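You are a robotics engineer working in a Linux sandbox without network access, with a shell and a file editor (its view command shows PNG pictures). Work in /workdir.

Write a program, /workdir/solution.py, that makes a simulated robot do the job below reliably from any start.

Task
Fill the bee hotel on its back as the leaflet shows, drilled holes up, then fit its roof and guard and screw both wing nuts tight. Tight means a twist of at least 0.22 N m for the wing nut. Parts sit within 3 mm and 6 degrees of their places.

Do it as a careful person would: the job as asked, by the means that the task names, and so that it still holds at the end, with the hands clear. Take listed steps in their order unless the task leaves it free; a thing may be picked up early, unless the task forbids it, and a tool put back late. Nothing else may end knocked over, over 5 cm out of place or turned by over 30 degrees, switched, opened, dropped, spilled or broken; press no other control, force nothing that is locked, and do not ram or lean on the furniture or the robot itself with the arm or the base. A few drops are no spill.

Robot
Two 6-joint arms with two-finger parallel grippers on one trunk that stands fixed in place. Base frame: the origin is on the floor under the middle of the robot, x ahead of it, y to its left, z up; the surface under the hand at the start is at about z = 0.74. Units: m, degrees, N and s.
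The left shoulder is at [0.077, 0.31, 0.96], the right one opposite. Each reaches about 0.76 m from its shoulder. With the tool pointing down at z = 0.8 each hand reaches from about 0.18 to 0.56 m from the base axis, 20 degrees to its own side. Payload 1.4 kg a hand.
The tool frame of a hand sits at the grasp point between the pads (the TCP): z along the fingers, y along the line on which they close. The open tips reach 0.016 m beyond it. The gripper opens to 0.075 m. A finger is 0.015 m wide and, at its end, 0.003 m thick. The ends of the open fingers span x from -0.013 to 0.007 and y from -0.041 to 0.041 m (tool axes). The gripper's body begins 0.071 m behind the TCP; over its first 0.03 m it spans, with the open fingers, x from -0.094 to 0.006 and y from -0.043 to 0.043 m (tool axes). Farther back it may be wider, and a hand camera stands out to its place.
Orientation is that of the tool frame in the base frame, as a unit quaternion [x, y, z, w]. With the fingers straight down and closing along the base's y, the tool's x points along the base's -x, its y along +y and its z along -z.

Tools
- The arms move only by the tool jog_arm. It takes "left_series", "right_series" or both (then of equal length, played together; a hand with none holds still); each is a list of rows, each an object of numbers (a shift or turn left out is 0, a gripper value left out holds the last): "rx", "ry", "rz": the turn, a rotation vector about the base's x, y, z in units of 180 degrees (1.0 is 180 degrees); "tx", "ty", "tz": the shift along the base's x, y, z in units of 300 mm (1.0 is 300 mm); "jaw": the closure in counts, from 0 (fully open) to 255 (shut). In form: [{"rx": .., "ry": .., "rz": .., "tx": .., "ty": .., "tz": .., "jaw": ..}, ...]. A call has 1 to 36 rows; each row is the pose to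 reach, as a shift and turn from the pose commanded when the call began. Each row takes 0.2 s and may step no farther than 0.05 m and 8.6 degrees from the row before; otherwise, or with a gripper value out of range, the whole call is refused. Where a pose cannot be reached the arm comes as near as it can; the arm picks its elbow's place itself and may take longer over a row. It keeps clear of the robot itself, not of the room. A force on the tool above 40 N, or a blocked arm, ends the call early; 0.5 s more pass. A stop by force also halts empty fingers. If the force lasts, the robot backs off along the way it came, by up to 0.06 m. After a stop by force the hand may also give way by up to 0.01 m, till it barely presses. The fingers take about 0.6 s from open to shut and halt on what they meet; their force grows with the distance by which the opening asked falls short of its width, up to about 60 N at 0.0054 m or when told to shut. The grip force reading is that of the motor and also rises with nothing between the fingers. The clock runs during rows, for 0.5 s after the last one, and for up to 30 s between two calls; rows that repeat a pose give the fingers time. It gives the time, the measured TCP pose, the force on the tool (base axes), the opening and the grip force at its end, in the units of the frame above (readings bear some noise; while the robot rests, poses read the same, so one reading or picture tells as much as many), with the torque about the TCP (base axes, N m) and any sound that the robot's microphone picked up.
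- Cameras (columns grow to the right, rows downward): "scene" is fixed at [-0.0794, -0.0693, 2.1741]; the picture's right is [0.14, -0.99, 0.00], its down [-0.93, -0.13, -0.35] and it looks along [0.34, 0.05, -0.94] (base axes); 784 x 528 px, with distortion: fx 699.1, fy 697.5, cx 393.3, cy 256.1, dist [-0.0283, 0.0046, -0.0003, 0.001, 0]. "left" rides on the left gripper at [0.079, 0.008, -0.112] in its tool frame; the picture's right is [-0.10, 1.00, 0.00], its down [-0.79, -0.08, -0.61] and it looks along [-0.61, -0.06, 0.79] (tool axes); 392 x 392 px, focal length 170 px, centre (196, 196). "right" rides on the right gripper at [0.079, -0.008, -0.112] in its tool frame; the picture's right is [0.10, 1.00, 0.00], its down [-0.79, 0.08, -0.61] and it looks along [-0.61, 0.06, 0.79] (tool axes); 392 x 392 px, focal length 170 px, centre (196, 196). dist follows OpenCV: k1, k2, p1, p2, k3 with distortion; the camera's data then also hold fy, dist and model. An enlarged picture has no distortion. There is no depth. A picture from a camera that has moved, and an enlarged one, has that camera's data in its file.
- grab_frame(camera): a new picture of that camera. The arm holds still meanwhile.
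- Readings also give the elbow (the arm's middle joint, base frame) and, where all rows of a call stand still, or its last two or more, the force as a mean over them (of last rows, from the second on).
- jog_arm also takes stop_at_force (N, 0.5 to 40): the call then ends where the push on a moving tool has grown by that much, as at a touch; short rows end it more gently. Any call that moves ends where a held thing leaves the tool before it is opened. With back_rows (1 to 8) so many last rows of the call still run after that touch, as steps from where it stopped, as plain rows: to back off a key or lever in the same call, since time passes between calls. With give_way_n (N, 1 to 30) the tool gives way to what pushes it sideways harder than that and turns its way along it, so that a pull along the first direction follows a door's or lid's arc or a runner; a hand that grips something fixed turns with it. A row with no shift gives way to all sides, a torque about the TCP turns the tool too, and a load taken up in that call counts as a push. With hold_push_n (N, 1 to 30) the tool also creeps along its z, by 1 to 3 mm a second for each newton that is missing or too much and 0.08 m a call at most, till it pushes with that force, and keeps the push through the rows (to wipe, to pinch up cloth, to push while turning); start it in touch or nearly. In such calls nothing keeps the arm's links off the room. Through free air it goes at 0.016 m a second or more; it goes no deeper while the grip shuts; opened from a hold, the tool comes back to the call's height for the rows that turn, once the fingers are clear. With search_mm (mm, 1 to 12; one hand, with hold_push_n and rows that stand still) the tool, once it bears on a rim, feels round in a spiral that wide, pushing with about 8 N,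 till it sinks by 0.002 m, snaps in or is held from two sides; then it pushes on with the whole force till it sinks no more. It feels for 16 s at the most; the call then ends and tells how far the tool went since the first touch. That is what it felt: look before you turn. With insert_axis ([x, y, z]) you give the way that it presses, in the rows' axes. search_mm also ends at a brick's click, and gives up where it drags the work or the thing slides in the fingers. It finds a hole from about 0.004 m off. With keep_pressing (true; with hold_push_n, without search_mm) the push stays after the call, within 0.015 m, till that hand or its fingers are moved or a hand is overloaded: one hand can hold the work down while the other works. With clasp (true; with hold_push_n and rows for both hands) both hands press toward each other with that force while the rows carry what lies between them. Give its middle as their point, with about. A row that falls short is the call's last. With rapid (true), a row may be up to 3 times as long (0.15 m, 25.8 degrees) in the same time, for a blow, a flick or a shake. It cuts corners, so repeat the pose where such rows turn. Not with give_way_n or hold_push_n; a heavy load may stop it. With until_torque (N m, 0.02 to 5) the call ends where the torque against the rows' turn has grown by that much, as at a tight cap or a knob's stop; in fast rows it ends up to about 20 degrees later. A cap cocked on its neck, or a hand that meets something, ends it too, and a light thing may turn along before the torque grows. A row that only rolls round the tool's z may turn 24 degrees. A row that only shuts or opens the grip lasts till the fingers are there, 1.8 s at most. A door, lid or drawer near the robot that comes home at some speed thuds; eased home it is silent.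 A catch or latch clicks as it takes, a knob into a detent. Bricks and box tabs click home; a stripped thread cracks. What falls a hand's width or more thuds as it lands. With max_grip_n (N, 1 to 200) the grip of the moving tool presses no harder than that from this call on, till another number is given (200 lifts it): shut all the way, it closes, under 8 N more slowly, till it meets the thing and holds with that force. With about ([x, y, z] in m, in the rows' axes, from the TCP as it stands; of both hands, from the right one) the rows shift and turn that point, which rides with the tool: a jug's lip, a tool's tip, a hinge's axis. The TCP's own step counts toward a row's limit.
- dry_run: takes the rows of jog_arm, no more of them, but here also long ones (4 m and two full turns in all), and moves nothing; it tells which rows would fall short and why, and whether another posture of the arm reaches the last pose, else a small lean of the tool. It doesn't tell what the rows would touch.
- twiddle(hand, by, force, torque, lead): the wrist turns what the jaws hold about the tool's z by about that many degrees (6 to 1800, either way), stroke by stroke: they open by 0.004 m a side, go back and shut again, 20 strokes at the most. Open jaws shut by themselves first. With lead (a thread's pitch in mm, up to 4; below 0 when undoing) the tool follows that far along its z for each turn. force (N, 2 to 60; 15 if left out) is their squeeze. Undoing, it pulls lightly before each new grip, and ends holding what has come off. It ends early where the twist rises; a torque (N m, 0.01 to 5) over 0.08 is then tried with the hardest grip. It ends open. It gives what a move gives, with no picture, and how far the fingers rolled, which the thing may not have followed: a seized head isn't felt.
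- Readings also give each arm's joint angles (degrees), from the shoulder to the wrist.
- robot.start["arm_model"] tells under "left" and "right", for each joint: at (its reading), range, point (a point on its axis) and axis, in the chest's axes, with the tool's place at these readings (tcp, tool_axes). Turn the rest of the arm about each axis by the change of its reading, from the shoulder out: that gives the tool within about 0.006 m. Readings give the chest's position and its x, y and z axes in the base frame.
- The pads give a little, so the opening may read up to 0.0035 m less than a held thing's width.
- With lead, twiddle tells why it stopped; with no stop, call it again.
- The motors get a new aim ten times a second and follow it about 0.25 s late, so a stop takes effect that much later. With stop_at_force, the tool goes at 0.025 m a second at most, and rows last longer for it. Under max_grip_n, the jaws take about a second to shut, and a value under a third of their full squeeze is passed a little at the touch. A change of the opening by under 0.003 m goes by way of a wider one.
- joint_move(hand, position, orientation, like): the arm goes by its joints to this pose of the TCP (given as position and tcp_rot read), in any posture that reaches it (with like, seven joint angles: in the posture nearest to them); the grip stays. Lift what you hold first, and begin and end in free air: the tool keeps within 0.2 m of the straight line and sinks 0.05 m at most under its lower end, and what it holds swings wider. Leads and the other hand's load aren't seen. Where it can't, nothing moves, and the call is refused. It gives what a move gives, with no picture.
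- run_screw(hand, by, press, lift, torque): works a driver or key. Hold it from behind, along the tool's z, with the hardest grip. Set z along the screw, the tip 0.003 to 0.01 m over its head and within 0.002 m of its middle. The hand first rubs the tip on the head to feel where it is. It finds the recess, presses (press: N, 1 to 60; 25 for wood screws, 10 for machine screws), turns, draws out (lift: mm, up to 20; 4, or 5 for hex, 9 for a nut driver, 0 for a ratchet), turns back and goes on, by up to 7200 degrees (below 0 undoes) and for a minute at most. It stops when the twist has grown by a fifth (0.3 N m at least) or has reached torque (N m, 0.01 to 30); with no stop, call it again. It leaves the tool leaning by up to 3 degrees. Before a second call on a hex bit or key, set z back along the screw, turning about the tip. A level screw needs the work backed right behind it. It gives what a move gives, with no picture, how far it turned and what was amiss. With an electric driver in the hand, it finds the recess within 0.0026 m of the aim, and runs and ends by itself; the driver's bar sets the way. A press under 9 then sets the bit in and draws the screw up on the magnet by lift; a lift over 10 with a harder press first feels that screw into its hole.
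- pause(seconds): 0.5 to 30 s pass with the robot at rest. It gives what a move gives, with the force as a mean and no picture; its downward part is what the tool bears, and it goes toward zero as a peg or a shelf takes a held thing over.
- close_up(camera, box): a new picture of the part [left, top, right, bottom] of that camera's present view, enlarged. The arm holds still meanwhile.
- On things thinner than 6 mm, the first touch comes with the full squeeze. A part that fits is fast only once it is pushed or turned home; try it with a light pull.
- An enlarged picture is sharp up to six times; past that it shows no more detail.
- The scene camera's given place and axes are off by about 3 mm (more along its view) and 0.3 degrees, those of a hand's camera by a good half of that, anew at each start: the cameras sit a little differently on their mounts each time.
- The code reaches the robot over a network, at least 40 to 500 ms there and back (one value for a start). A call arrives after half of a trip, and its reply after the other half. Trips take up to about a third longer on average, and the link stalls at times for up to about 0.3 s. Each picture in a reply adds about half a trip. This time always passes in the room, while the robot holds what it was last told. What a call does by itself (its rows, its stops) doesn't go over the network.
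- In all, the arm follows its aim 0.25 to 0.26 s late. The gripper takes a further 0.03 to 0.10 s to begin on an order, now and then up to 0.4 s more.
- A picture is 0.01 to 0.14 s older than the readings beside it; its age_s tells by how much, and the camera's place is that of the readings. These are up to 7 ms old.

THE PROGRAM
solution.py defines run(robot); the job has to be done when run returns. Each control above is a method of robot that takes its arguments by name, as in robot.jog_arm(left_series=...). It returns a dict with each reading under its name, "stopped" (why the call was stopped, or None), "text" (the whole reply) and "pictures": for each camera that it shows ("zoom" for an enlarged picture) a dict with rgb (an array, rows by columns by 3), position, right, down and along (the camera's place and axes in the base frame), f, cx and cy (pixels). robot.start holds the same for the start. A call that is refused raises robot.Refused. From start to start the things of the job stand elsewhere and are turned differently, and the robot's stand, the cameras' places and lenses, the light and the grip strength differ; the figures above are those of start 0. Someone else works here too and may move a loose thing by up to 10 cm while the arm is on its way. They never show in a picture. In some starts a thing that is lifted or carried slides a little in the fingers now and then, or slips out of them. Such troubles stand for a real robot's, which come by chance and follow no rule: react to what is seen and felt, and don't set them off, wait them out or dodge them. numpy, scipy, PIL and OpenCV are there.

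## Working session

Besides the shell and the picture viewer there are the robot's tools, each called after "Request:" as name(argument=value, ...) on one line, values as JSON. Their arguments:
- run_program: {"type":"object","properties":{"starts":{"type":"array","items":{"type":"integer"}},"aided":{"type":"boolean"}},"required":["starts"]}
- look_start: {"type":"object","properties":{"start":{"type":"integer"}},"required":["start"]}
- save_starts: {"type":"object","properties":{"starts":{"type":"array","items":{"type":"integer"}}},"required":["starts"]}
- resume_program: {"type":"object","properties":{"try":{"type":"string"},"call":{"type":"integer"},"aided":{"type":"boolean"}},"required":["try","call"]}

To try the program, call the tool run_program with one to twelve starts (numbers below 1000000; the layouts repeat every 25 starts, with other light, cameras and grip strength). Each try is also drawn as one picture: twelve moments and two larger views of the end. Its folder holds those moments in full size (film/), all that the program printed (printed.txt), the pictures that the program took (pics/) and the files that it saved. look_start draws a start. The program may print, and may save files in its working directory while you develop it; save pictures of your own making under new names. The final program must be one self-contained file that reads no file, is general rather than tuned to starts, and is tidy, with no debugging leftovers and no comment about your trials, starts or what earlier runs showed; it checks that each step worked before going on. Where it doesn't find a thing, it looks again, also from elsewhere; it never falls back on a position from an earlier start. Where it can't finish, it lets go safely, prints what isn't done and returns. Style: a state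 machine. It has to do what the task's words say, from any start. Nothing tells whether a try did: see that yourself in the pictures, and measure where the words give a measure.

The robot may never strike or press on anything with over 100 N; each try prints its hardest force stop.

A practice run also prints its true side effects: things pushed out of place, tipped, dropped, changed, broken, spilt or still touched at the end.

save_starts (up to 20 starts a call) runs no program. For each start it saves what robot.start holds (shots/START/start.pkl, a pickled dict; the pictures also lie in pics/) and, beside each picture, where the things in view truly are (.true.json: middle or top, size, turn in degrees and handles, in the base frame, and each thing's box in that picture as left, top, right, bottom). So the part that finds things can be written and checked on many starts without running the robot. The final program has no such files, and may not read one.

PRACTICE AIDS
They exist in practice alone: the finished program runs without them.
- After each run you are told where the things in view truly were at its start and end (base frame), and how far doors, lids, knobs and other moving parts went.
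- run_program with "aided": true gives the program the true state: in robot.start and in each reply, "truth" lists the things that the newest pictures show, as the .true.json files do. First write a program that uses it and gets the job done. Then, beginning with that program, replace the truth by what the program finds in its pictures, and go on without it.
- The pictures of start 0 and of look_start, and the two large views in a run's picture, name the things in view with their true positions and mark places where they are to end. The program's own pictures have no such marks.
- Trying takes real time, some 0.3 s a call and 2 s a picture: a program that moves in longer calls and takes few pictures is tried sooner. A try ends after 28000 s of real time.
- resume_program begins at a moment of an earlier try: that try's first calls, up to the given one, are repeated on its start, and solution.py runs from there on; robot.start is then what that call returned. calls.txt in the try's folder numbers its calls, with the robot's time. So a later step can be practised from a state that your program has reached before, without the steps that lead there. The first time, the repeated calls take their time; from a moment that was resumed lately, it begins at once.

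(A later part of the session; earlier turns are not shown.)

```bash
cd /workdir && cat src/arm.py src/kinds.py
```

```text
from kin import *
from plan import *

FRICTION_BAND, BACKLASH = vec(0.27, 0.4, 0.3, 0.3, 0.25, 0.22), 0.12
ROW_SHIFT, ROW_TURN, ROW_TIME, MOST_ROWS = 0.047, math.radians(8.2), 0.2, 36
STIFFNESS = np.radians([80, 80, 80, 10, 10, 5])
SHAKES = np.outer([1.2, -1, 0.8, -0.65, 0.5, -0.4, 0.3, -0.2, 0, 0, 0, 0], [0.6, 1, -1, 1, 0.7, 0.7])
FULL_GAP, HEAVY = 0.075, 1.0
NO_PUSH = np.zeros(6)


class Setback(Exception):
    """A step did not work."""


class Slip(Setback):
    """What the hand held has left it."""


class Load:
    """A thing in the hand: its pose in the tool frame as gripped and as last seen, its width, and the weight borne."""

    def __init__(self, thing, T, width):
        self.thing, self.gripped, self.T, self.width, self.weight = thing, T, T, width, thing.kind.weight
        self.misfits = 0


def wrist_play(q):
    """The hand's weight takes up the play of the fourth joint."""
    return np.multiply.outer(0.27 * np.tanh((179 - q[..., 1:4].sum(-1)) / 7), np.eye(6)[3])


def row_cost(A, B):
    """How many rows of the greatest length lie between two poses."""
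    d = difference(B, A)
    return max(norm(d[:3]) / ROW_SHIFT, norm(d[3:]) / ROW_TURN, 1e-6)


def joint_steps(corners):
    """The joint angles at every few degrees along a way."""
    steps = [np.array(corners[0], float)]
    for a, b in zip(corners, corners[1:]):
        steps += list(np.linspace(a, b, int(np.abs(b - a).max() / 3) + 2)[1:])
    return steps


class Arm:
    """One arm: its readings, its calibration, its moves and its camera."""

    def __init__(self, robot, side):
        self.robot, self.side = robot, side
        self.offsets, self.shift, self.mount = np.zeros(6), np.zeros(3), np.zeros(6)
        self.q = self.wood = self.load = None
        self.sag = np.zeros(6)
        self.read(robot.start)
        self.aim = self.q.copy()
        self.lens = robot.start["pictures"][side]
        self.camera = inv(forward(side, self.q)) @ camera_pose(self.lens)

    def follow(self, motors):
        """Take over new motor angles; the first link trails its motor by the backlash."""
        first = motors[0] if self.q is None else np.clip(self.q[0], motors[0] - BACKLASH, motors[0] + BACKLASH)
        self.q = vec(first, *motors[1:])

    def read(self, reply):
        side = self.side
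        q = np.array(reply[side + "_joint angles"], float)[[0, 1, 3, 4, 5, 6]]
        scale = np.repeat([1 / 0.0002, 1 / 0.001], 3)
        miss = difference(pose(quat_matrix(reply[side + "_tcp_rot"]), reply[side + "_position"]), forward(side, q))
        J = jacobian(side, q) * scale[:, None]
        self.follow(q + np.degrees(np.linalg.solve(J.T @ J + np.eye(6) / 0.0007 ** 2, J.T @ (miss * scale))))
        self.gap = reply[side + "_finger_gap"]
        self.reply = reply

    @property
    def T(self):
        """Where the tool truly is."""
        return self.tool(self.q)

    @property
    def body(self):
        return Body(hand_shape(round(self.gap * 1000)), self.T)

    def tool(self, q):
        return shifted(forward(self.side, q + self.offsets + wrist_play(q + self.offsets)), self.shift)

    def joints(self, T):
        """The joint readings at which the tool is truly at T."""
        q = inverse(self.side, shifted(T, -self.shift))
        return q - wrist_play(q) - self.offsets

    def look(self, point=None, size=None):
        """A new picture: the whole view, or an enlarged one that spans `size` metres around the point."""
        if point is None:
            return self.view(self.robot.grab_frame(camera=self.side)["pictures"][self.side])
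        local = apply(inv(self.T @ nudged(self.camera, self.mount)), point)
        scale, width = self.lens["f"] / max(local[2], 0.02), len(self.lens["rgb"])
        half = np.clip(scale * size / 2, width / 12, width / 2)
        u, v = np.clip(scale * local[:2] + (self.lens["cx"], self.lens["cy"]), half, width - half)
        return self.crop([u - half, v - half, u + half, v + half])

    def crop(self, box):
        return self.view(self.robot.close_up(camera=self.side, box=[float(b) for b in box])["pictures"]["zoom"])

    def view(self, data):
        motors = inverse(self.side, camera_pose(data) @ inv(self.camera))
        if np.isfinite(motors).all():
            self.follow(motors)
        view = View(data, self.T @ nudged(self.camera, self.mount), self.body, self.wood)
        self.wood = view.wood
        return view

    def spheres(self, gap=None):
        return hand_spheres(round(1000 * (self.gap if gap is None else gap)), -MIRROR[self.side])

    def outline(self, gap=None):
        """Balls that fill the hand and its load, in the tool frame."""
        load = [placed(self.load.T, self.load.thing.shape.spheres)] if self.load else []
        return np.vstack([self.spheres(gap), *load])

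    def held(self):
        return [Body(self.load.thing.shape, self.T @ self.load.T)] if self.load else []

    def station(self, radius, azimuth, lean, height):
        """Joint angles that put the camera at this distance from the shoulder's axis, `azimuth` to the outer side."""
        R = tool_axes(-MIRROR[self.side] * azimuth, lean)
        eye = ARM_BASE[self.side] * (1, 1, 0) + turn(Z, -MIRROR[self.side] * azimuth) @ vec(radius, 0, height)
        q = self.joints(pose(R, eye - R @ self.camera[:3, 3]))
        if not q[2] > STRETCHED + 2:
            return self.station(radius - 0.01, azimuth, lean, height)
        return np.clip(q, JOINT_LOW + 1, JOINT_HIGH - 1)

    def command(self, q, push=NO_PUSH, bearing=0.0):
        """What to ask of the soft joints so that they rest at q and exert the push (force, torque).

        They carry the load, or let it press on its support with `bearing` newtons."""
        if self.load is not None:
            lever = forward(self.side, q)[:3, :3] @ apply(self.load.T, self.load.thing.shape.middle)
            push = push + (self.load.weight - bearing) * np.append(Z, cross(lever, Z))
        return q + self.sag + (jacobian(self.side, q).T @ push / STIFFNESS if push.any() else 0)

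    def play(self, path, gap=None, **options):
        """Command these joint angles row by row; False if the twist asked for ended the move."""
        if not np.isfinite(path).all():
            raise Setback("the way is out of reach")
        corners, path = [self.aim] + list(np.clip(path, JOINT_LOW, JOINT_HIGH)), []
        for a, b in zip(corners, corners[1:]):
            rows = row_cost(forward(self.side, a), forward(self.side, b)) / (2.9 if options.get("rapid") else 1.02)
            path += list(np.linspace(a, b, int(rows) + 2)[1:])
        for first in range(0, len(path), MOST_ROWS):
            part, start = path[first:first + MOST_ROWS], forward(self.side, self.aim)
            steps = [difference(forward(self.side, q), start) / np.repeat([0.3, math.pi], 3) for q in part]
            rows = [dict(zip(("tx", "ty", "tz", "rx", "ry", "rz"), map(float, step))) for step in steps]
            if gap is not None:
                rows = [dict(row, jaw=int(np.clip(round(255 * (1 - gap / FULL_GAP)), 0, 255))) for row in rows]
            self.read(self.robot.jog_arm(**{self.side + "_series": rows}, **options))
            stop = self.reply["stopped"] or next((key for key in self.reply if "out of reach" in key), None)
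            self.aim = self.q.copy() if stop else part[-1]
            if stop and "until_torque" in options and "torque grew" in stop:
                return False
            self.check_load(stop)
            if stop:
                raise Setback(stop)
        return True

    def check_load(self, doubt):
        if self.load is not None and doubt:
            self.read(self.robot.pause(seconds=1.5))
        if self.load is not None and self.gap < self.load.width - 0.006:
            raise Slip(f"the {self.load.thing.kind.name} left the fingers")

    def jump(self, q):
        """Go by the joints; afterwards the commanded pose is known exactly."""
        T = forward(self.side, q)
        self.read(self.robot.joint_move(hand=self.side, position=T[:3, 3].tolist(),
                                        orientation=matrix_quat(T[:3, :3]).tolist()))
        self.aim = np.array(q)

    def timed(self, corners, speed=1.0):
        """Rows from the present command through these joint angles that start and end gently."""
        fine = joint_steps([self.aim] + list(corners))
        poses = [forward(self.side, q) for q in fine]
        cost = np.cumsum([0] + [row_cost(a, b) for a, b in zip(poses, poses[1:])]) / speed
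        count = 1
        while True:
            pace = np.minimum(np.minimum(np.arange(count) + 1, count - np.arange(count)) / 3, 1)
            if pace.sum() >= cost[-1]:
                break
            count += 1
        marks = np.cumsum(pace) / pace.sum() * cost[-1]
        return list(np.stack([np.interp(marks, cost, joint) for joint in np.transpose(fine)], 1))

    def travel(self, corners, rest=0, gap=None):
        """Swing through these joint angles, and wait for `rest` rows at the last."""
        aims = [self.command(q) for q in corners]
        aims[-1] += FRICTION_BAND * np.sign(aims[-1] - ([self.aim] + aims)[-2])
        heavy = self.load is not None and self.load.weight > HEAVY
        self.play(self.timed(aims, 0.5 if heavy else 1.0) + aims[-1:] * rest, gap)

    def settle(self, T, tolerance, tries=2):
        """Bring the tool to T: a fading shake works the joints out of their friction, and what remains is learnt."""
        q = self.joints(T)
        for _ in range(tries):
            aim = self.command(q)
            self.play(self.timed([aim]) + list(aim + SHAKES))
            miss = norm((self.T - T)[:3, 3])
            self.sag = np.clip(self.sag + (q - self.q) * (0.9 if miss > 0.003 else 0.5), -2.5, 2.5)
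            if miss < tolerance:
                break

    def glide(self, A, B, speed, rest=True):
        """Move the tool straight from A to B, leading it by the joints' friction; at rest the lead is dropped."""
        d = difference(B, A)
        count = max(2, math.ceil(max(norm(d[:3]), 0.15 * norm(d[3:])) / speed / ROW_TIME))
        line = self.joints(np.array([between(A, B, s) for s in np.linspace(0, 1, count + 1)]))
        if not np.isfinite(line).all():
            raise Setback("the way is out of reach")
        lead = FRICTION_BAND * np.clip((line[-1] - line[0]) / 0.4, -1, 1)
        path = [self.command(q) + lead for q in line[1:]]
        self.play(path + path[-1:] * 2 + ([path[-1] - lead] if rest else []))

    def led(self, poses, bearing=0.0):
        """Rows through these tool poses that lead each joint by its friction."""
        line = self.joints(np.array(poses))
        return [self.command(q, bearing=bearing) + FRICTION_BAND * np.clip((q - last) / 0.2, -1, 1)
                for last, q in zip(line, line[1:])]

    def wiggle(self, T, radius, bearing):
        """Let the load bear down and circle round T, widening and narrowing again, rocking about the vertical."""
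        self.play(self.led([nudged(T, radius * math.sin(s) * vec(math.cos(11 * s), math.sin(11 * s), 0, 0, 0, 3 * math.sin(15 * s)))
                            for s in np.linspace(0, math.pi, MOST_ROWS + 1)], bearing))

    def push(self, force, twist=0.0):
        """Press down and twist clockwise from where the tool is, without forcing it sideways."""
        aim = self.command(self.q, vec(0, 0, -force, 0, 0, -twist))
        self.play(self.timed([aim], 0.3) + [aim] * 2)

    def take(self, load):
        self.load = load
        if load.weight > HEAVY:
            self.push(0)

    def open(self, gap):
        self.load = None
        self.play([self.aim], gap)

    def shut(self, force):
        self.play([self.aim], 0.0, max_grip_n=force)
from things import *

UPRIGHT, LYING, ON_EDGE = np.eye(3), turn(Y, 90), turn(X, 90)
END_OVER_END = pose(turn(Y, 180), LENGTH * Z)
HALF_TURN = range(0, 180, 12)
SKEWS = vec(0, -7, 7, -14, 14, -21, 21, -28, 28)


class Grip:
    """A pinch at a point of a thing, which lies `beyond` the TCP. The fingers slant from its axis toward `way`.

    T is the hand's pose in the thing's frame. Shut from a skewed pose, the pads turn the thing to match."""

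    def __init__(self, width, point, way, slant, beyond=0.008, cost=0.0, frame=np.eye(4)):
        R, point = tool_axes(way, slant), vec(*point)
        T = pose(R, point - beyond * R[:, 2])
        self.skewed = frame @ np.array([turned(T, turn(cross(R[:, 1], Z), skew), point) for skew in SKEWS])
        self.T, self.width, self.cost = self.skewed[0], width, cost


def top_grips(widths, frames=(np.eye(4),)):
    """Pinches near the top of a filling, for its width across each way."""
    return [Grip(width, (0, 0, LENGTH - depth), way, slant, beyond, cost + 40 * (width - min(widths.values())), frame)
            for way, width in widths.items() for frame in frames for slant in range(-90, 91, 5)
            for depth, beyond, cost in ((0.004, 0.008, 0.4), (0.008, 0.011, 0.8), (0.018, 0.0105, 0.2), (0.018, 0.006, 0.0))]


def divider_grips():
    return [Grip(0.0078, (x, 0, LENGTH - depth), 0, slant, cost=cost + abs(x) * 50)
            for x in (-0.04, -0.02, -0.012, 0.012, 0.02, 0.04) for slant in range(-30, 31, 10) for depth, cost in ((0.011, 0), (0.005, 0.5))]


def case_grips():
    spots = [(0.0157, (x, b * 0.0662), 0) for x in (-0.04, -0.014, 0.014, 0.04) for b in (-1, 1)]
    spots += [(0.0159, (a * 0.077, y), 90) for y in (-0.03, 0.03) for a in (-1, 1)]
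    return [Grip(width, (*point, RIM - depth), way + back, slant, cost=cost + 30 * min(map(abs, point)))
            for width, point, way in spots for back in (0, 180) for slant in range(-20, 41, 10)
            for depth, cost in ((0.014, 0), (0.004, 4))]


def roof_grips():
    grips = []
    for a in (-1, 1):
        along = unit([a * ROOF_FOOT, -ROOF_APEX, 0])
        ridge = vec(0, ROOF_APEX + ROOF_BOARD / abs(along[0]) / 2, ROOF_TOP - 0.011)
        grips += [Grip(ROOF_BOARD, ridge + away * along, heading(along) + back, slant, cost=40 * away)
                  for away in (0.025, 0.04, 0.055) for back in (0, 180) for slant in range(-30, 51, 10)]
    return grips


def nut_grips():
    hub = [Grip(0.0144, (0, 0, 0.011), 0, slant) for slant in range(-60, 61, 10)]
    wings = [Grip(0.0354, (0, 0, 0.0135), 90, way * slant, 0.0125, 2.0) for way in (-1, 1) for slant in range(50, 141, 5)]
    return hub + wings


class Kind:
    """A sort of thing. A posture is a way in which it rests, the turns about the vertical that look different,
    and the height of its outline. The tint is its redness and yellowness beside the table's."""

    def __init__(self, name, shape, postures, tint=None, grips=(), turns=1, reversible=False, weight=0.0, squeeze=20):
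        self.name, self.shape, self.postures, self.tint = name, shape, postures, tint
        self.grips, self.weight, self.squeeze = grips, weight, squeeze
        self.symmetries = np.array([pose(turn(Z, 360 * k / turns)) @ flip for k in range(turns)
                                    for flip in (np.eye(4), END_OVER_END)[:1 + reversible]])

    def resting(self, R, x, y, support):
        """Its pose when it rests, turned by R, with its middle over (x, y)."""
        middle = R @ self.shape.middle
        return pose(R, vec(x - middle[0], y - middle[1], support - (self.shape.corners @ R[2]).min()))


def round_postures(radius):
    return [(UPRIGHT, [0], LENGTH), (LYING, HALF_TURN, 1.2 * radius)]


BOTH_ENDS = (np.eye(4), END_OVER_END)
DIVIDER_POSTURES = [(UPRIGHT, range(0, 180, 3), LENGTH)]
TRUNK, WRIST = Kind("trunk", trunk_shape(), []), Kind("wrist", wrist_shape(), [])
COUNTER = Kind("counter", counter_shape(), [])
BENCH = Kind("tray", tray_shape(), [(UPRIGHT, np.arange(-6, 6.1, 0.75), 0.004)])
BOARD = Kind("parts board", board_shape(), [(UPRIGHT, np.arange(-15, 15.1, 1.5), 0.008)])
LEAFLET = Kind("leaflet", leaflet_shape(), [(UPRIGHT, np.arange(-25, 25.1, 1), 0.003)], (-0.1, -0.1))
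CASE = Kind("case", case_shape(), [(UPRIGHT, range(0, 180, 6), RIM)], (0.1, -0.02), case_grips(), weight=5.4, squeeze=60)
LONG_DIVIDER = Kind("long divider", divider_shape(0.0735, True), DIVIDER_POSTURES, None, divider_grips(), 2, weight=0.3, squeeze=55)
SHORT_DIVIDER = Kind("short divider", divider_shape(0.0625, False), DIVIDER_POSTURES, None, divider_grips(), 2, weight=0.3, squeeze=55)
CANE = Kind("bamboo cane", pipe_shape(0.009, 0.0054), round_postures(0.009), (0.01, 0.2), top_grips({0: 0.018}), 24, True)
TUBE = Kind("nesting tube", pipe_shape(0.012, 0.0089), round_postures(0.012), (0.08, 0.07), top_grips({0: 0.024}), 24, True)
BLOCK = Kind("drilled block", block_shape(), [(UPRIGHT, HALF_TURN, LENGTH), (LYING, HALF_TURN, 0.029), (ON_EDGE, HALF_TURN, 0.051)],
             None, top_grips({0: 0.0508, 90: 0.0288}, BOTH_ENDS), 2, weight=0.4, squeeze=35)
LOG = Kind("birch log", log_shape(), round_postures(0.025), None, top_grips({0: 0.05}, BOTH_ENDS), 24, weight=0.6, squeeze=35)
ROOF = Kind("roof", roof_shape(), [(UPRIGHT, range(0, 360, 4), ROOF_TOP)], (-0.3, 0.0), roof_grips(), weight=2.0, squeeze=55)
GUARD = Kind("guard", guard_shape(), [(UPRIGHT, range(0, 180, 4), GUARD_PLATE)], (-0.3, 0.0),
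             [Grip(0.0112, (0, 0, 0.018), 0, slant) for slant in range(-20, 31, 10)], 2, weight=0.5, squeeze=35)
NUT = Kind("wing nut", nut_shape(), [(UPRIGHT, HALF_TURN, 0.014), (turn(X, 107), range(0, 360, 15), 0.009)], (0.03, 0.25),
           nut_grips(), 2)
GROUND, FIXED, DRILLED = (BENCH, BOARD), (TRUNK, COUNTER, BENCH, BOARD, LEAFLET), (BLOCK, LOG)
DIVIDERS = (LONG_DIVIDER, SHORT_DIVIDER)


class Place:
    """Where a part belongs, in the case's frame, and how far aside it may be and still go in. On its way down it may
    catch on the case at the levels in `catches`. It may be let go at any of the heights in `releases` above its place."""

    def __init__(self, kind, point, play, catches, releases=(0.0, 0.009, 0.0165, 0.019), yaws=(0,)):
        self.kind, self.T, self.play, self.releases = kind, pose(turn(Z, yaws[0]), point), play, releases
        self.catches = np.subtract(catches, point[2])
        self.entry = self.catches[0]
        self.turns = np.array([pose(turn(Z, yaw - yaws[0])) @ same for yaw in yaws for same in kind.symmetries])


ROOF_PLACE = Place(ROOF, (0, 0.0838, 0), 0.0009, [RIM - TONGUE_FOOT - 0.001, LUG_TOP - TONGUE_FOOT - 0.001], [0])
PLACES = [Place(LONG_DIVIDER, (0, 0, FLOOR), 0.0007, [STUD_TOP - 0.002, RIM], [0]),
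          Place(SHORT_DIVIDER, (0, 0, FLOOR), 0.0007, [RIM], [0], [90]),
          *(Place(CANE, (*peg, FLOOR), 0.0023, [RIM, PEG_TOP]) for peg in CANE_PEGS),
          *(Place(TUBE, (*peg, FLOOR), 0.0022, [RIM, PEG_TOP]) for peg in TUBE_PEGS),
          *(Place(BLOCK, (x, -0.031, FLOOR), 0.0012, [RIM, SEPARATOR_TOP]) for x in (0.0196, 0.0534)),
          Place(LOG, (-0.0365, 0.031, FLOOR), 0.002, [RIM]),
          ROOF_PLACE,
          Place(GUARD, (0, 0, RIM), 0.0007, [STUD_TOP], [0]),
          *(Place(NUT, (a * STUD_X, 0, RIM + GUARD_PLATE), 0.0008, [STUD_TOP], [0.006], range(0, 180, 15)) for a in (1, -1))]
```

```bash
cd /workdir && cat exp/devrun.py exp/replay.py exp/sub.py exp/t53.py exp/lg.py exp/sv.py; cat src/things.py | head -80
```

```text
# development wrapper: logs, overlays, state pickles, resume
import os; os.environ['OMP_NUM_THREADS']='1'; os.environ['OPENBLAS_NUM_THREADS']='1'
import sys; sys.path[:0]=['/workdir/src','/workdir/exp']
import pickle,time,glob,fcntl,traceback,functools
import job as J, scout as S, handle as H, kinds as K, arm as A, find as F, planner as P, fit as FT
from job import *
from rec import Rec,calls
cv2.setNumThreads(1); np.set_printoptions(precision=1,suppress=True,linewidth=200)
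KINDS={k.name:k for k in vars(K).values() if isinstance(k,Kind)}
OBJ={('kind',n):k for n,k in KINDS.items()}; OBJ.update({('shape',n):k.shape for n,k in KINDS.items()}); OBJ.update({('place',i):p for i,p in enumerate(PLACES)})
IDS={id(o):k for k,o in OBJ.items()}
class Pk(pickle.Pickler):
    def persistent_id(s,o): return ('robot',0) if o is G.robot else IDS.get(id(o))
class Up(pickle.Unpickler):
    def persistent_load(s,k): return G.robot if k[0]=='robot' else OBJ[tuple(k)]
class G: robot=None; log=None; job=None; view=None; base=0; pics=True; fits=[]
def mm(d): return np.round(d*np.repeat([1000,57.3],3),1)
def log(*a): print(*a,file=G.log,flush=True)
def clock(): return max(a.reply['clock'] for a in G.job.crew.arms)
def ncall(): return G.base+G.robot.n
def draw(v,bodies,others=(),scale=1.5,col=(0,255,255)):
    im=cv2.resize(v.rgb,None,fx=scale,fy=scale,interpolation=cv2.INTER_CUBIC)
    for b in bodies:
        try: Pt,_,_=visible_edges(v,b,[o for o in others if o is not b])
        except Exception: continue
        for u in v.project(apply(b.T,Pt)): cv2.circle(im,(int((u[0]+.5)*scale*16-8),int((u[1]+.5)*scale*16-8)),12,col,-1,cv2.LINE_AA,4)
    return im
def snap(tag,v,bodies,others=()):
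    if G.pics: cv2.imwrite('ov/%04d_%s.jpg'%(ncall(),tag),draw(v,bodies,others)[...,::-1],[1,88])
def where(t): return '%s (%.3f %.3f %.3f) yaw %.0f tilt %.0f'%(t.kind.name,*t.middle,heading(t.T[:,0]),angle_between(t.T[:3,2],Z))
def wrap_(cls,name):
    def deco(f):
        orig=getattr(cls,name); setattr(cls,name,lambda *a,**k:f(orig,*a,**k))
    return deco
@wrap_(Arm,'view')
def _(o,s,d): G.view=o(s,d); return G.view
def _fit(*a,**k): f=FT.fit_edges(*a,**k); G.fits.append(f); G.fits=G.fits[-40:]; return f
S.fit_edges=_fit
@wrap_(Scout,'glance')
def _(o,s,arm,t):
    T=t.T; r=o(s,arm,t); f=G.fits[-1]; log('    glance',ncall(),'q%.2f'%f.quality,mm(difference(f.T,T))); snap('glance',G.view,[f],s.world.solids(t)); return r
@wrap_(Scout,'see_hotel')
def _(o,s,arm):
    t=s.world.landmark(); T=t.T; r=o(s,arm); f=G.fits[-1]; G.hotel='hotel %d q%.2f %s'%(ncall(),f.quality,mm(difference(f.T,T)))
    if not arm.load or not r: log('    '+G.hotel)
    snap('hotel',G.view,[f],s.world.solids(t)+arm.held()); return r
@wrap_(Scout,'see_load')
def _(o,s,arm,beside=()):
    T=arm.load.gripped; r=o(s,arm,beside); b=arm.held()[0]; rel=G.job.release; e=''; ff=min(G.fits,key=lambda f:norm(difference(f.T,b.T)))
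    for v in beside: snap('side',v,[b],s.world.solids()+[arm.body])
    if rel is not None and rel.place:
        c=s.world.one(CASE).T; foot=b.middle-b.T[:3,2]*np.sign(b.T[2,2])*b.shape.half[2]; want=apply(rel.place.T,b.shape.middle*(1,1,0))
        e='foot %s'%((apply(inv(c),foot)-want)*1000)
    log('   ',getattr(G,'hotel',''),'%s q%.2f'%('both' if beside else 'load',ff.quality),mm(difference(arm.load.T,T)),'SLID' if r else '',e); G.hotel=''; snap('load',G.view,[b],s.world.solids()); return r
@wrap_(Scout,'side_views')
def _(o,s,arm):
    n=ncall(); G.fits=[]; r=o(s,arm); c=s.world.landmark()
    if G.fits: f=G.fits[-1]; log('    side q%.2f'%f.quality,mm(difference(f.T,c.T)),'across %.2f'%abs(unit(G.view.eye-arm.T[:3,3])@arm.T[:3,1]))
    else: log('    side NONE')
    return r
@wrap_(Scout,'see_part')
def _(o,s,arm,t,*a):
    f=o(s,arm,t,*a); log('    part',ncall(),'q%.2f'%f.quality,mm(difference(f.T,t.T))); snap('part',G.view,[f],s.world.solids(t)); return f
@wrap_(Finder,'again')
def _(o,s,t,*a):
    f=o(s,t,*a); log('    again',ncall(),'q%.2f'%f.quality,len(s.views),mm(np.r_[f.middle-t.middle,difference(f.T,t.T)[3:]]))
    for k,v in enumerate(s.views[:3] if len(s.views)<9 else []): snap('again%d'%k,v,[f])
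    return f
@wrap_(Scout,'add')
def _(o,s,finder,w,*a):
    before=list(s.world.things); t0=time.process_time(); o(s,finder,w,*a)
    log('    found',', '.join('%s(%.3f %.3f t%.0f q%.2f)'%(t.kind.name.split()[-1],*t.middle[:2],angle_between(t.T[:3,2],Z),t.quality) for t in s.world.things if t not in before or t.kind in FIXED[2:] and len(finder.views)>9),'missing',{k.name:n for k,n in s.world.missing(w).items()},'%.0fs'%(time.process_time()-t0))
    if G.pics:
        p=finder.plan(TRAY+.03); im=np.clip((p.colour.astype(np.float32)**2-.02)*300,0,255).astype(np.uint8)
        for t in s.world.known():
            for u in ((apply(t.T,t.shape.points)[:,:2]-p.low)/p.cell).astype(int): cv2.circle(im,(int(u[1]),int(u[0])),0,(0,255,255))
        cv2.imwrite('ov/%04d_plan.jpg'%ncall(),im[::-1,::-1,::-1])
_cal=S.calibrate
def cal(f):
    r=_cal(f)
    if len({x.arm for x in f})>1: log('    calib',r[1],*[(a.side,a.offsets,a.shift*1000) for a in G.job.crew.arms])
    return r
S.calibrate=cal
@wrap_(Job,'plan')
def _(o,s,things):
    t0=time.process_time(); t=o(s,things)
    if t is None: log('    plan NONE')
    elif s.state is State.INSPECT or t.thing is not s.thing:
        rel=t.release; log('    plan',t.arm.side[0],where(t.thing),'r%.2f lean %.0f skew %.0f gap %.0f ->'%(norm((t.thing.middle-ARM_BASE[t.arm.side])[:2]),lean_of(t.T),math.degrees(norm(difference(t.hand,t.grip.T)[3:])),t.gap*1e3),'place' if rel.place else 'spot (%.2f %.2f) yaw %.0f tilt %.0f'%(*rel.T[:2,3],heading(rel.T[:,0]),angle_between(rel.T[:3,2],Z)),'lean %.0f cost %.1f %.1fs'%(lean_of(rel.T@t.grip.T),t.cost,time.process_time()-t0))
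    return t
@wrap_(Handler,'grasp')
def _(o,s,t):
    e=mm(difference(t.arm.T,t.T))
    try: o(s,t)
    finally: log('    grasp',ncall(),e,'gap %.1f of %.1f'%(t.arm.gap*1e3,t.grip.width*1e3),'sag',t.arm.sag)
@wrap_(Handler,'lower')
def _(o,s,arm,place,line,top,goal):
    G.trace=[]; G.line=(line,goal)
    try: r=o(s,arm,place,line,top,goal)
    finally: G.line=None
    log('    lower',ncall(),'goal %.0f'%(goal*1e3),'ok' if r else 'STUCK',' '.join(G.trace)); return r
G.line=None
for nm in ('glide','wiggle'):
    def mk(nm):
        def f(o,s,*a,**k):
            o(s,*a,**k)
            if G.line:
                line,goal=G.line; c=G.job.world.one(CASE).T; b=s.load.thing.shape; pt=np.r_[b.middle[:2],b.middle[2]-b.half[2]*np.sign((s.T@s.load.T)[2,2])]
                d=c[:3,:3].T@(apply(s.T@s.load.T,pt)-apply(line(goal)@s.load.T,pt))*1000; G.trace.append('%s(%.1f %.1f %.0f)'%('w' if nm=='wiggle' else '',d[0],d[1],d[2]+goal*1000))
        return f
    wrap_(Arm,nm)(mk(nm))
@wrap_(Handler,'tighten')
def _(o,s,arm):
    q=arm.q[5]; n=ncall(); G.tw=[]; r=o(s,arm); log('    tighten',n,r,'q6 %.0f -> %.0f'%(q,arm.q[5]),' '.join(G.tw)); G.tw=None; return r
G.tw=None
@wrap_(Arm,'push')
def _(o,s,f,t=0.0):
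    o(s,f,t)
    if G.tw is not None and t: G.tw.append('%.2f'%(MIRROR[s.side]*(s.aim-s.sag-s.q)[5]*STIFFNESS[5]))
@wrap_(Arm,'read')
def _(o,s,r):
    o(s,r)
    if G.log and r is not G.robot.start:
        for l in r['text'].split('\n'):
            if any(w in l for w in ('sound','heard','stopped','out of reach')): log('      !',ncall(),l[:170])
@wrap_(Job,'setback')
def _(o,s,t): log('  SETBACK',ncall(),type(t).__name__,t); return o(s,t)
@wrap_(Finder,'sole')
def _(o,s,*a): hold_lock(s); return o(s,*a)
G.lock=None
def hold_lock(finder):
    if len(finder.views)>9 and G.lock is None: G.lock=open('/tmp/lock%d'%(os.getpid()%2),'w'); fcntl.flock(G.lock,fcntl.LOCK_EX)
class Stop(Exception): pass
def load_state(name,n):
    return Up(open('/workdir/runs/%s/st/%04d.pkl'%(name,n),'rb')).load()
def upgrade(j):
    j.crew.__dict__.setdefault('helper',None)
    if j.world.one(BENCH) and not j.world.one(COUNTER): j.world.things.append(Thing(COUNTER,levelled(j.world.one(BENCH).T,TABLE)))
def main(robot,resume=None,stop=None,edit=None):
    G.robot=Rec(robot); G.log=open('log.txt','w'); os.makedirs('ov',exist_ok=True); os.makedirs('st',exist_ok=True)
    if resume: G.job=load_state(*resume); G.base=resume[1]; upgrade(G.job)
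    else: G.job=Job(G.robot)
    if edit: edit(G.job)
    last=[None]
    def enter(name):
        def f(o,s):
            if G.lock: G.lock.close(); G.lock=None
            if last[0]!=ncall(): last[0]=ncall(); Pk(open('st/%04d.pkl'%ncall(),'wb')).dump(s)
            if name!='choose' or True: log('%s %d t%.0f cpu%.0f #%d'%(name.upper(),ncall(),clock(),time.process_time(),len(PLACES)-len(s.places)))
            if stop and stop(s) or os.path.exists('/workdir/STOP') or os.path.exists('STOP'): raise Stop
            return o(s)
        return f
    for st in State:
        if st is not State.END: wrap_(Job,st.name.lower())(enter(st.name.lower()))
    try: G.job.run()
    except Stop: print('stopped')
    except Exception: log(traceback.format_exc()); print(traceback.format_exc()[-500:])
from devrun import *
import devrun
from ana import sheet
np.set_printoptions(precision=1,suppress=True,linewidth=200)
class Replay:
    class Refused(Exception): pass
    def __init__(s,name,n):
        f=open('/workdir/runs/%s/calls.pkl'%name,'rb'); s.C=[]
        while True:
            try: s.C.append(pickle.load(f))
            except Exception: break
        s.start=s.C[0][2]; s.C=[c for c in s.C if c[0]!='note']; s.base=min(int(x[:4]) for x in os.listdir('/workdir/runs/%s/st'%name)); s.n=n
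    def __getattr__(s,name):
        def call(**kw):
            c=s.C[s.n-s.base]; s.n+=1
            assert c[0]==name,(name,c[0],s.n); return c[2]
        return call
def state(name,n):
    G.robot=Replay(name,n); G.job=load_state(name,n); upgrade(G.job); G.log=sys.stdout; G.pics=False; return G.job
def seek(j,n):
    """bring the arms' readings to just before call n (1-based)"""
    R=G.robot
    for k in range(R.n,n-1):
        c=R.C[k-R.base]
        if 'left_position' in c[2]:
            for a in j.crew.arms:
                if c[0]!='jog_arm' or a.side+'_series' in c[1]: lg,G.log=G.log,None; a.read(c[2]); G.log=lg
    R.n=n-1
def sub(f,*pairs):
    f='/workdir/'+f; s=open(f).read()
    for a,b in zip(pairs[::2],pairs[1::2]):
        assert s.count(a)>=1,(f,a)
        s=s.replace(a,b)
    open(f,'w').write(s)
from sv import *
import time
j,views=dataset('031_start20'); w=j.world; f=Finder(views); j.scout.find_hotel(f)
for s,T in f.suggestions(BENCH,w.known(),6): t=f.confirm(BENCH,T,w.known()); print('%.2f %.2f'%(s,t.quality),t.T[:3,3]*1000,heading(t.T[:,0]))
j,views=dataset('031_start13'); w=j.world; f=detect(j,views); known=w.known()
for s,T in f.suggestions(CANE,known,8): b=Body(CANE.shape,T); print('%.2f'%s,b.middle*1000,'%.0f'%T[2,2],'%.2f'%f.confirm(CANE,T,known).quality)
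print([ (p*1000).round() for p in f.specks(known)][:8])
import sys,re
run=sys.argv[1]; a=int(sys.argv[2]) if len(sys.argv)>2 else 0; b=int(sys.argv[3]) if len(sys.argv)>3 else 9999; full=len(sys.argv)>4
n=0; out=[]
for l in open('/workdir/runs/%s/log.txt'%run):
    l=l.rstrip(); m=re.match(r'([A-Z]+) (\d+) t(\d+)',l)
    if m:
        n=int(m[2])
        if a<=n<=b and m[1] not in ('INSPECT','PICK','VERIFY','CARRY') or full and a<=n<=b: out.append('%s %s t%s'%m.groups())
        continue
    if not a<=n<=b: continue
    l=re.sub(r'\s+',' ',l).replace('[ ','[').replace('-0. ','0 ').replace('. ',' ').replace('.]',']')
    if not full:
        l=re.sub(r' sag .*','',l); l=re.sub(r'(hotel \d+ q\S+) \[.*?\]',r'\1',l)
        if l.startswith(' plan') and out and any(o[:18]==l[:18] for o in out[-2:]): out=[o for k,o in enumerate(out) if not(k>=len(out)-2 and o[:18]==l[:18])]
    out.append(l[:260] if 'found' not in l else (l if full else ' found .. '+l[l.index('missing'):]))
s=''
for o in out: s+=('\n' if o[0]!=' ' or o.startswith((' plan',' SETB',' lower',' tight')) else ' |')+o.strip()
print(s)
from replay import *
import copy
def dataset(name):
    """(job, views) of the first survey of a recorded run"""
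    f='/workdir/v/sv_%s.pkl'%name
    if not os.path.exists(f):
        n=min(int(l.split()[1]) for l in open('/workdir/runs/%s/log.txt'%name) if l.startswith('SURVEY'))
        j=state(name,n); views=[]; R=G.robot; G.log=None
        for c in R.C[n:]:
            if c[0]=='close_up':
                a=next(a for a in j.crew.arms if a.side==c[1]['camera']); views.append(a.view(c[2]['pictures']['zoom']))
                if len(views)==60: break
            elif 'left_position' in c[2]:
                for a in j.crew.arms:
                    if a.side+'_series' in c[1]: a.read(c[2])
        for a in j.crew.arms: a.lens=dict(a.lens)
        Pk(open(f,'wb')).dump((j,views))
    G.robot=G.robot or type('R',(),{'n':0})(); G.log=sys.stdout; G.pics=False
    G.job,views=Up(open(f,'rb')).load(); return G.job,views
def detect(j,views):
    world=j.world; finder=Finder(views); j.scout.find_hotel(finder)
    for kind in (BENCH,LEAFLET,BOARD): world.things.append(finder.sole(kind,world.known()))
    j.scout.add(finder,j.wanted()); return finder
if __name__=='__main__':
    for s in sys.argv[1:]:
        j,v=dataset(s); print(s,len(v))
def crops(views,body,size=0.07,count=4,bodies=(),px=240):
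    out=[]
    for v in best_views(views,body,[],count):
        u=v.project(body.middle); h=v.f*size/2/v.depth(body.middle); k=px/(2*h)
        M=np.array([[k,0,px/2-k*u[0]],[0,k,px/2-k*u[1]]]); im=cv2.warpAffine(v.rgb,M,(px,px),flags=cv2.INTER_CUBIC)
        for b in bodies:
            for p in v.project(apply(b.T,visible_edges(v,b,[])[0])): cv2.circle(im,(int((k*p[0]+M[0,2])*16),int((k*p[1]+M[1,2])*16)),14,(255,0,0),-1,cv2.LINE_AA,4)
        out.append(im[...,::-1])
    while len(out)<count: out.append(np.zeros((px,px,3),np.uint8))
    return np.hstack(out)
from shape import *

TABLE, TRAY = 0.74, 0.748
LENGTH = 0.058
RIM, FLOOR, PEG_TOP, STUD_TOP, STUD_X = 0.072, 0.012, 0.038, 0.094, 0.0786
CANE_PEGS = [(-0.0365 + i * 0.0212, -0.031 + j * 0.0135) for j in (1, -1) for i in (1, 0, -1)]
TUBE_PEGS = [(0.0365 + i * 0.016, 0.031 + j * 0.01325) for j in (1, -1) for i in (1, -1)]
LUG_TOP, SEPARATOR_TOP = 0.0587, 0.032
GUARD_PLATE = 0.007
TRAY_HALF = (0.16, 0.15)
TABLE_FRONT, TABLE_LEFT, TABLE_RIGHT = -0.207, 0.368, -0.962


def case_shape():
    s = Shape(0.005)
    outer, inner, groove, half = (0.085, 0.074), (0.0691, 0.0583), (0.0741, 0.0632), 0.0046
    s.box(-outer[0], outer[0], -outer[1], outer[1], 0, FLOOR, False)
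    for a in (-1, 1):
        s.box(a * groove[0], a * outer[0], -outer[1], outer[1], 0, RIM, False)
        s.box(-outer[0], outer[0], a * groove[1], a * outer[1], 0, RIM, False)
        for b in (-1, 1):
            s.box(a * inner[0], a * outer[0], b * half, b * outer[1], 0, RIM, False)
            s.box(a * half, a * outer[0], b * inner[1], b * outer[1], 0, RIM, False)
            s.path([(a * x, b * y) for x, y in ((groove[0], 0), (groove[0], half), (inner[0], half), inner,
                                                (half, inner[1]), (half, groove[1]), (0, groove[1]))], RIM)
            s.line((a * outer[0], b * outer[1], 0), (a * outer[0], b * outer[1], RIM))
            s.line((a * inner[0], b * half, FLOOR), (a * inner[0], b * half, RIM))
            s.line((a * half, b * inner[1], FLOOR), (a * half, b * inner[1], RIM))
        s.cylinder(a * STUD_X, 0, 0.0029, RIM, STUD_TOP)
        s.prism([(a * 0.017, 0.074), (a * 0.027, 0.074), (a * 0.028, 0.083), (a * 0.0117, 0.083)], 0, LUG_TOP, False)
    for pegs, radius in ((CANE_PEGS, 0.0047), (TUBE_PEGS, 0.0082)):
        for x, y in pegs:
            s.cylinder(x, y, radius, FLOOR, PEG_TOP - 0.0008)
            s.ring(x, y, PEG_TOP, radius - 0.0009)
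    s.box(0.0353, 0.0377, -inner[1], -0.005, FLOOR, SEPARATOR_TOP, False)
    for z in (0, RIM):
        s.path([(a * outer[0], b * outer[1]) for a, b in ((1, 1), (-1, 1), (-1, -1), (1, -1), (1, 1))], z)
    return s


def divider_shape(half, notch_up):
    s, t, n = Shape(), 0.0039, 0.0047
    edge, root, back = (LENGTH, LENGTH - 0.0292, 0) if notch_up else (0, 0.0292, LENGTH)
    outline = [(-half, back), (half, back), (half, edge), (n, edge), (n, root), (-n, root), (-n, edge), (-half, edge)]
    s.plate(outline, t)
    s.box(-half, half, -t, t, root, back, False)
    for a in (-1, 1):
        s.box(a * n, a * half, -t, t, 0, LENGTH, False)
    return s


def pipe_shape(radius, bore):
    s = Shape(0.003)
    s.cylinder(0, 0, radius, 0, LENGTH)
    for z, inward in ((0, 0.0005), (LENGTH, -0.0005)):
        s.ring(0, 0, z + inward, radius - 0.0002)
        s.ring(0, 0, z, bore)
    return s


def block_shape():
    s = Shape()
    s.box(-0.0144, 0.0144, -0.0254, 0.0254, 0, LENGTH)
    return s


def log_shape():
    s = Shape()
    s.cylinder(0, 0, 0.025, 0, LENGTH)
    for z in (0.0003, LENGTH - 0.0003):
        s.ring(0, 0, z, 0.0248)
    return s


ROOF_FOOT, ROOF_APEX, ROOF_BOARD, ROOF_TOP, TONGUE_FOOT = 0.0868, 0.0461, 0.0092, 0.0865, 0.0057


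def roof_shape():
    s = Shape(0.005)
    s.prism([(-ROOF_FOOT, 0), (ROOF_FOOT, 0), (0, ROOF_APEX)], 0, 0.06)
```

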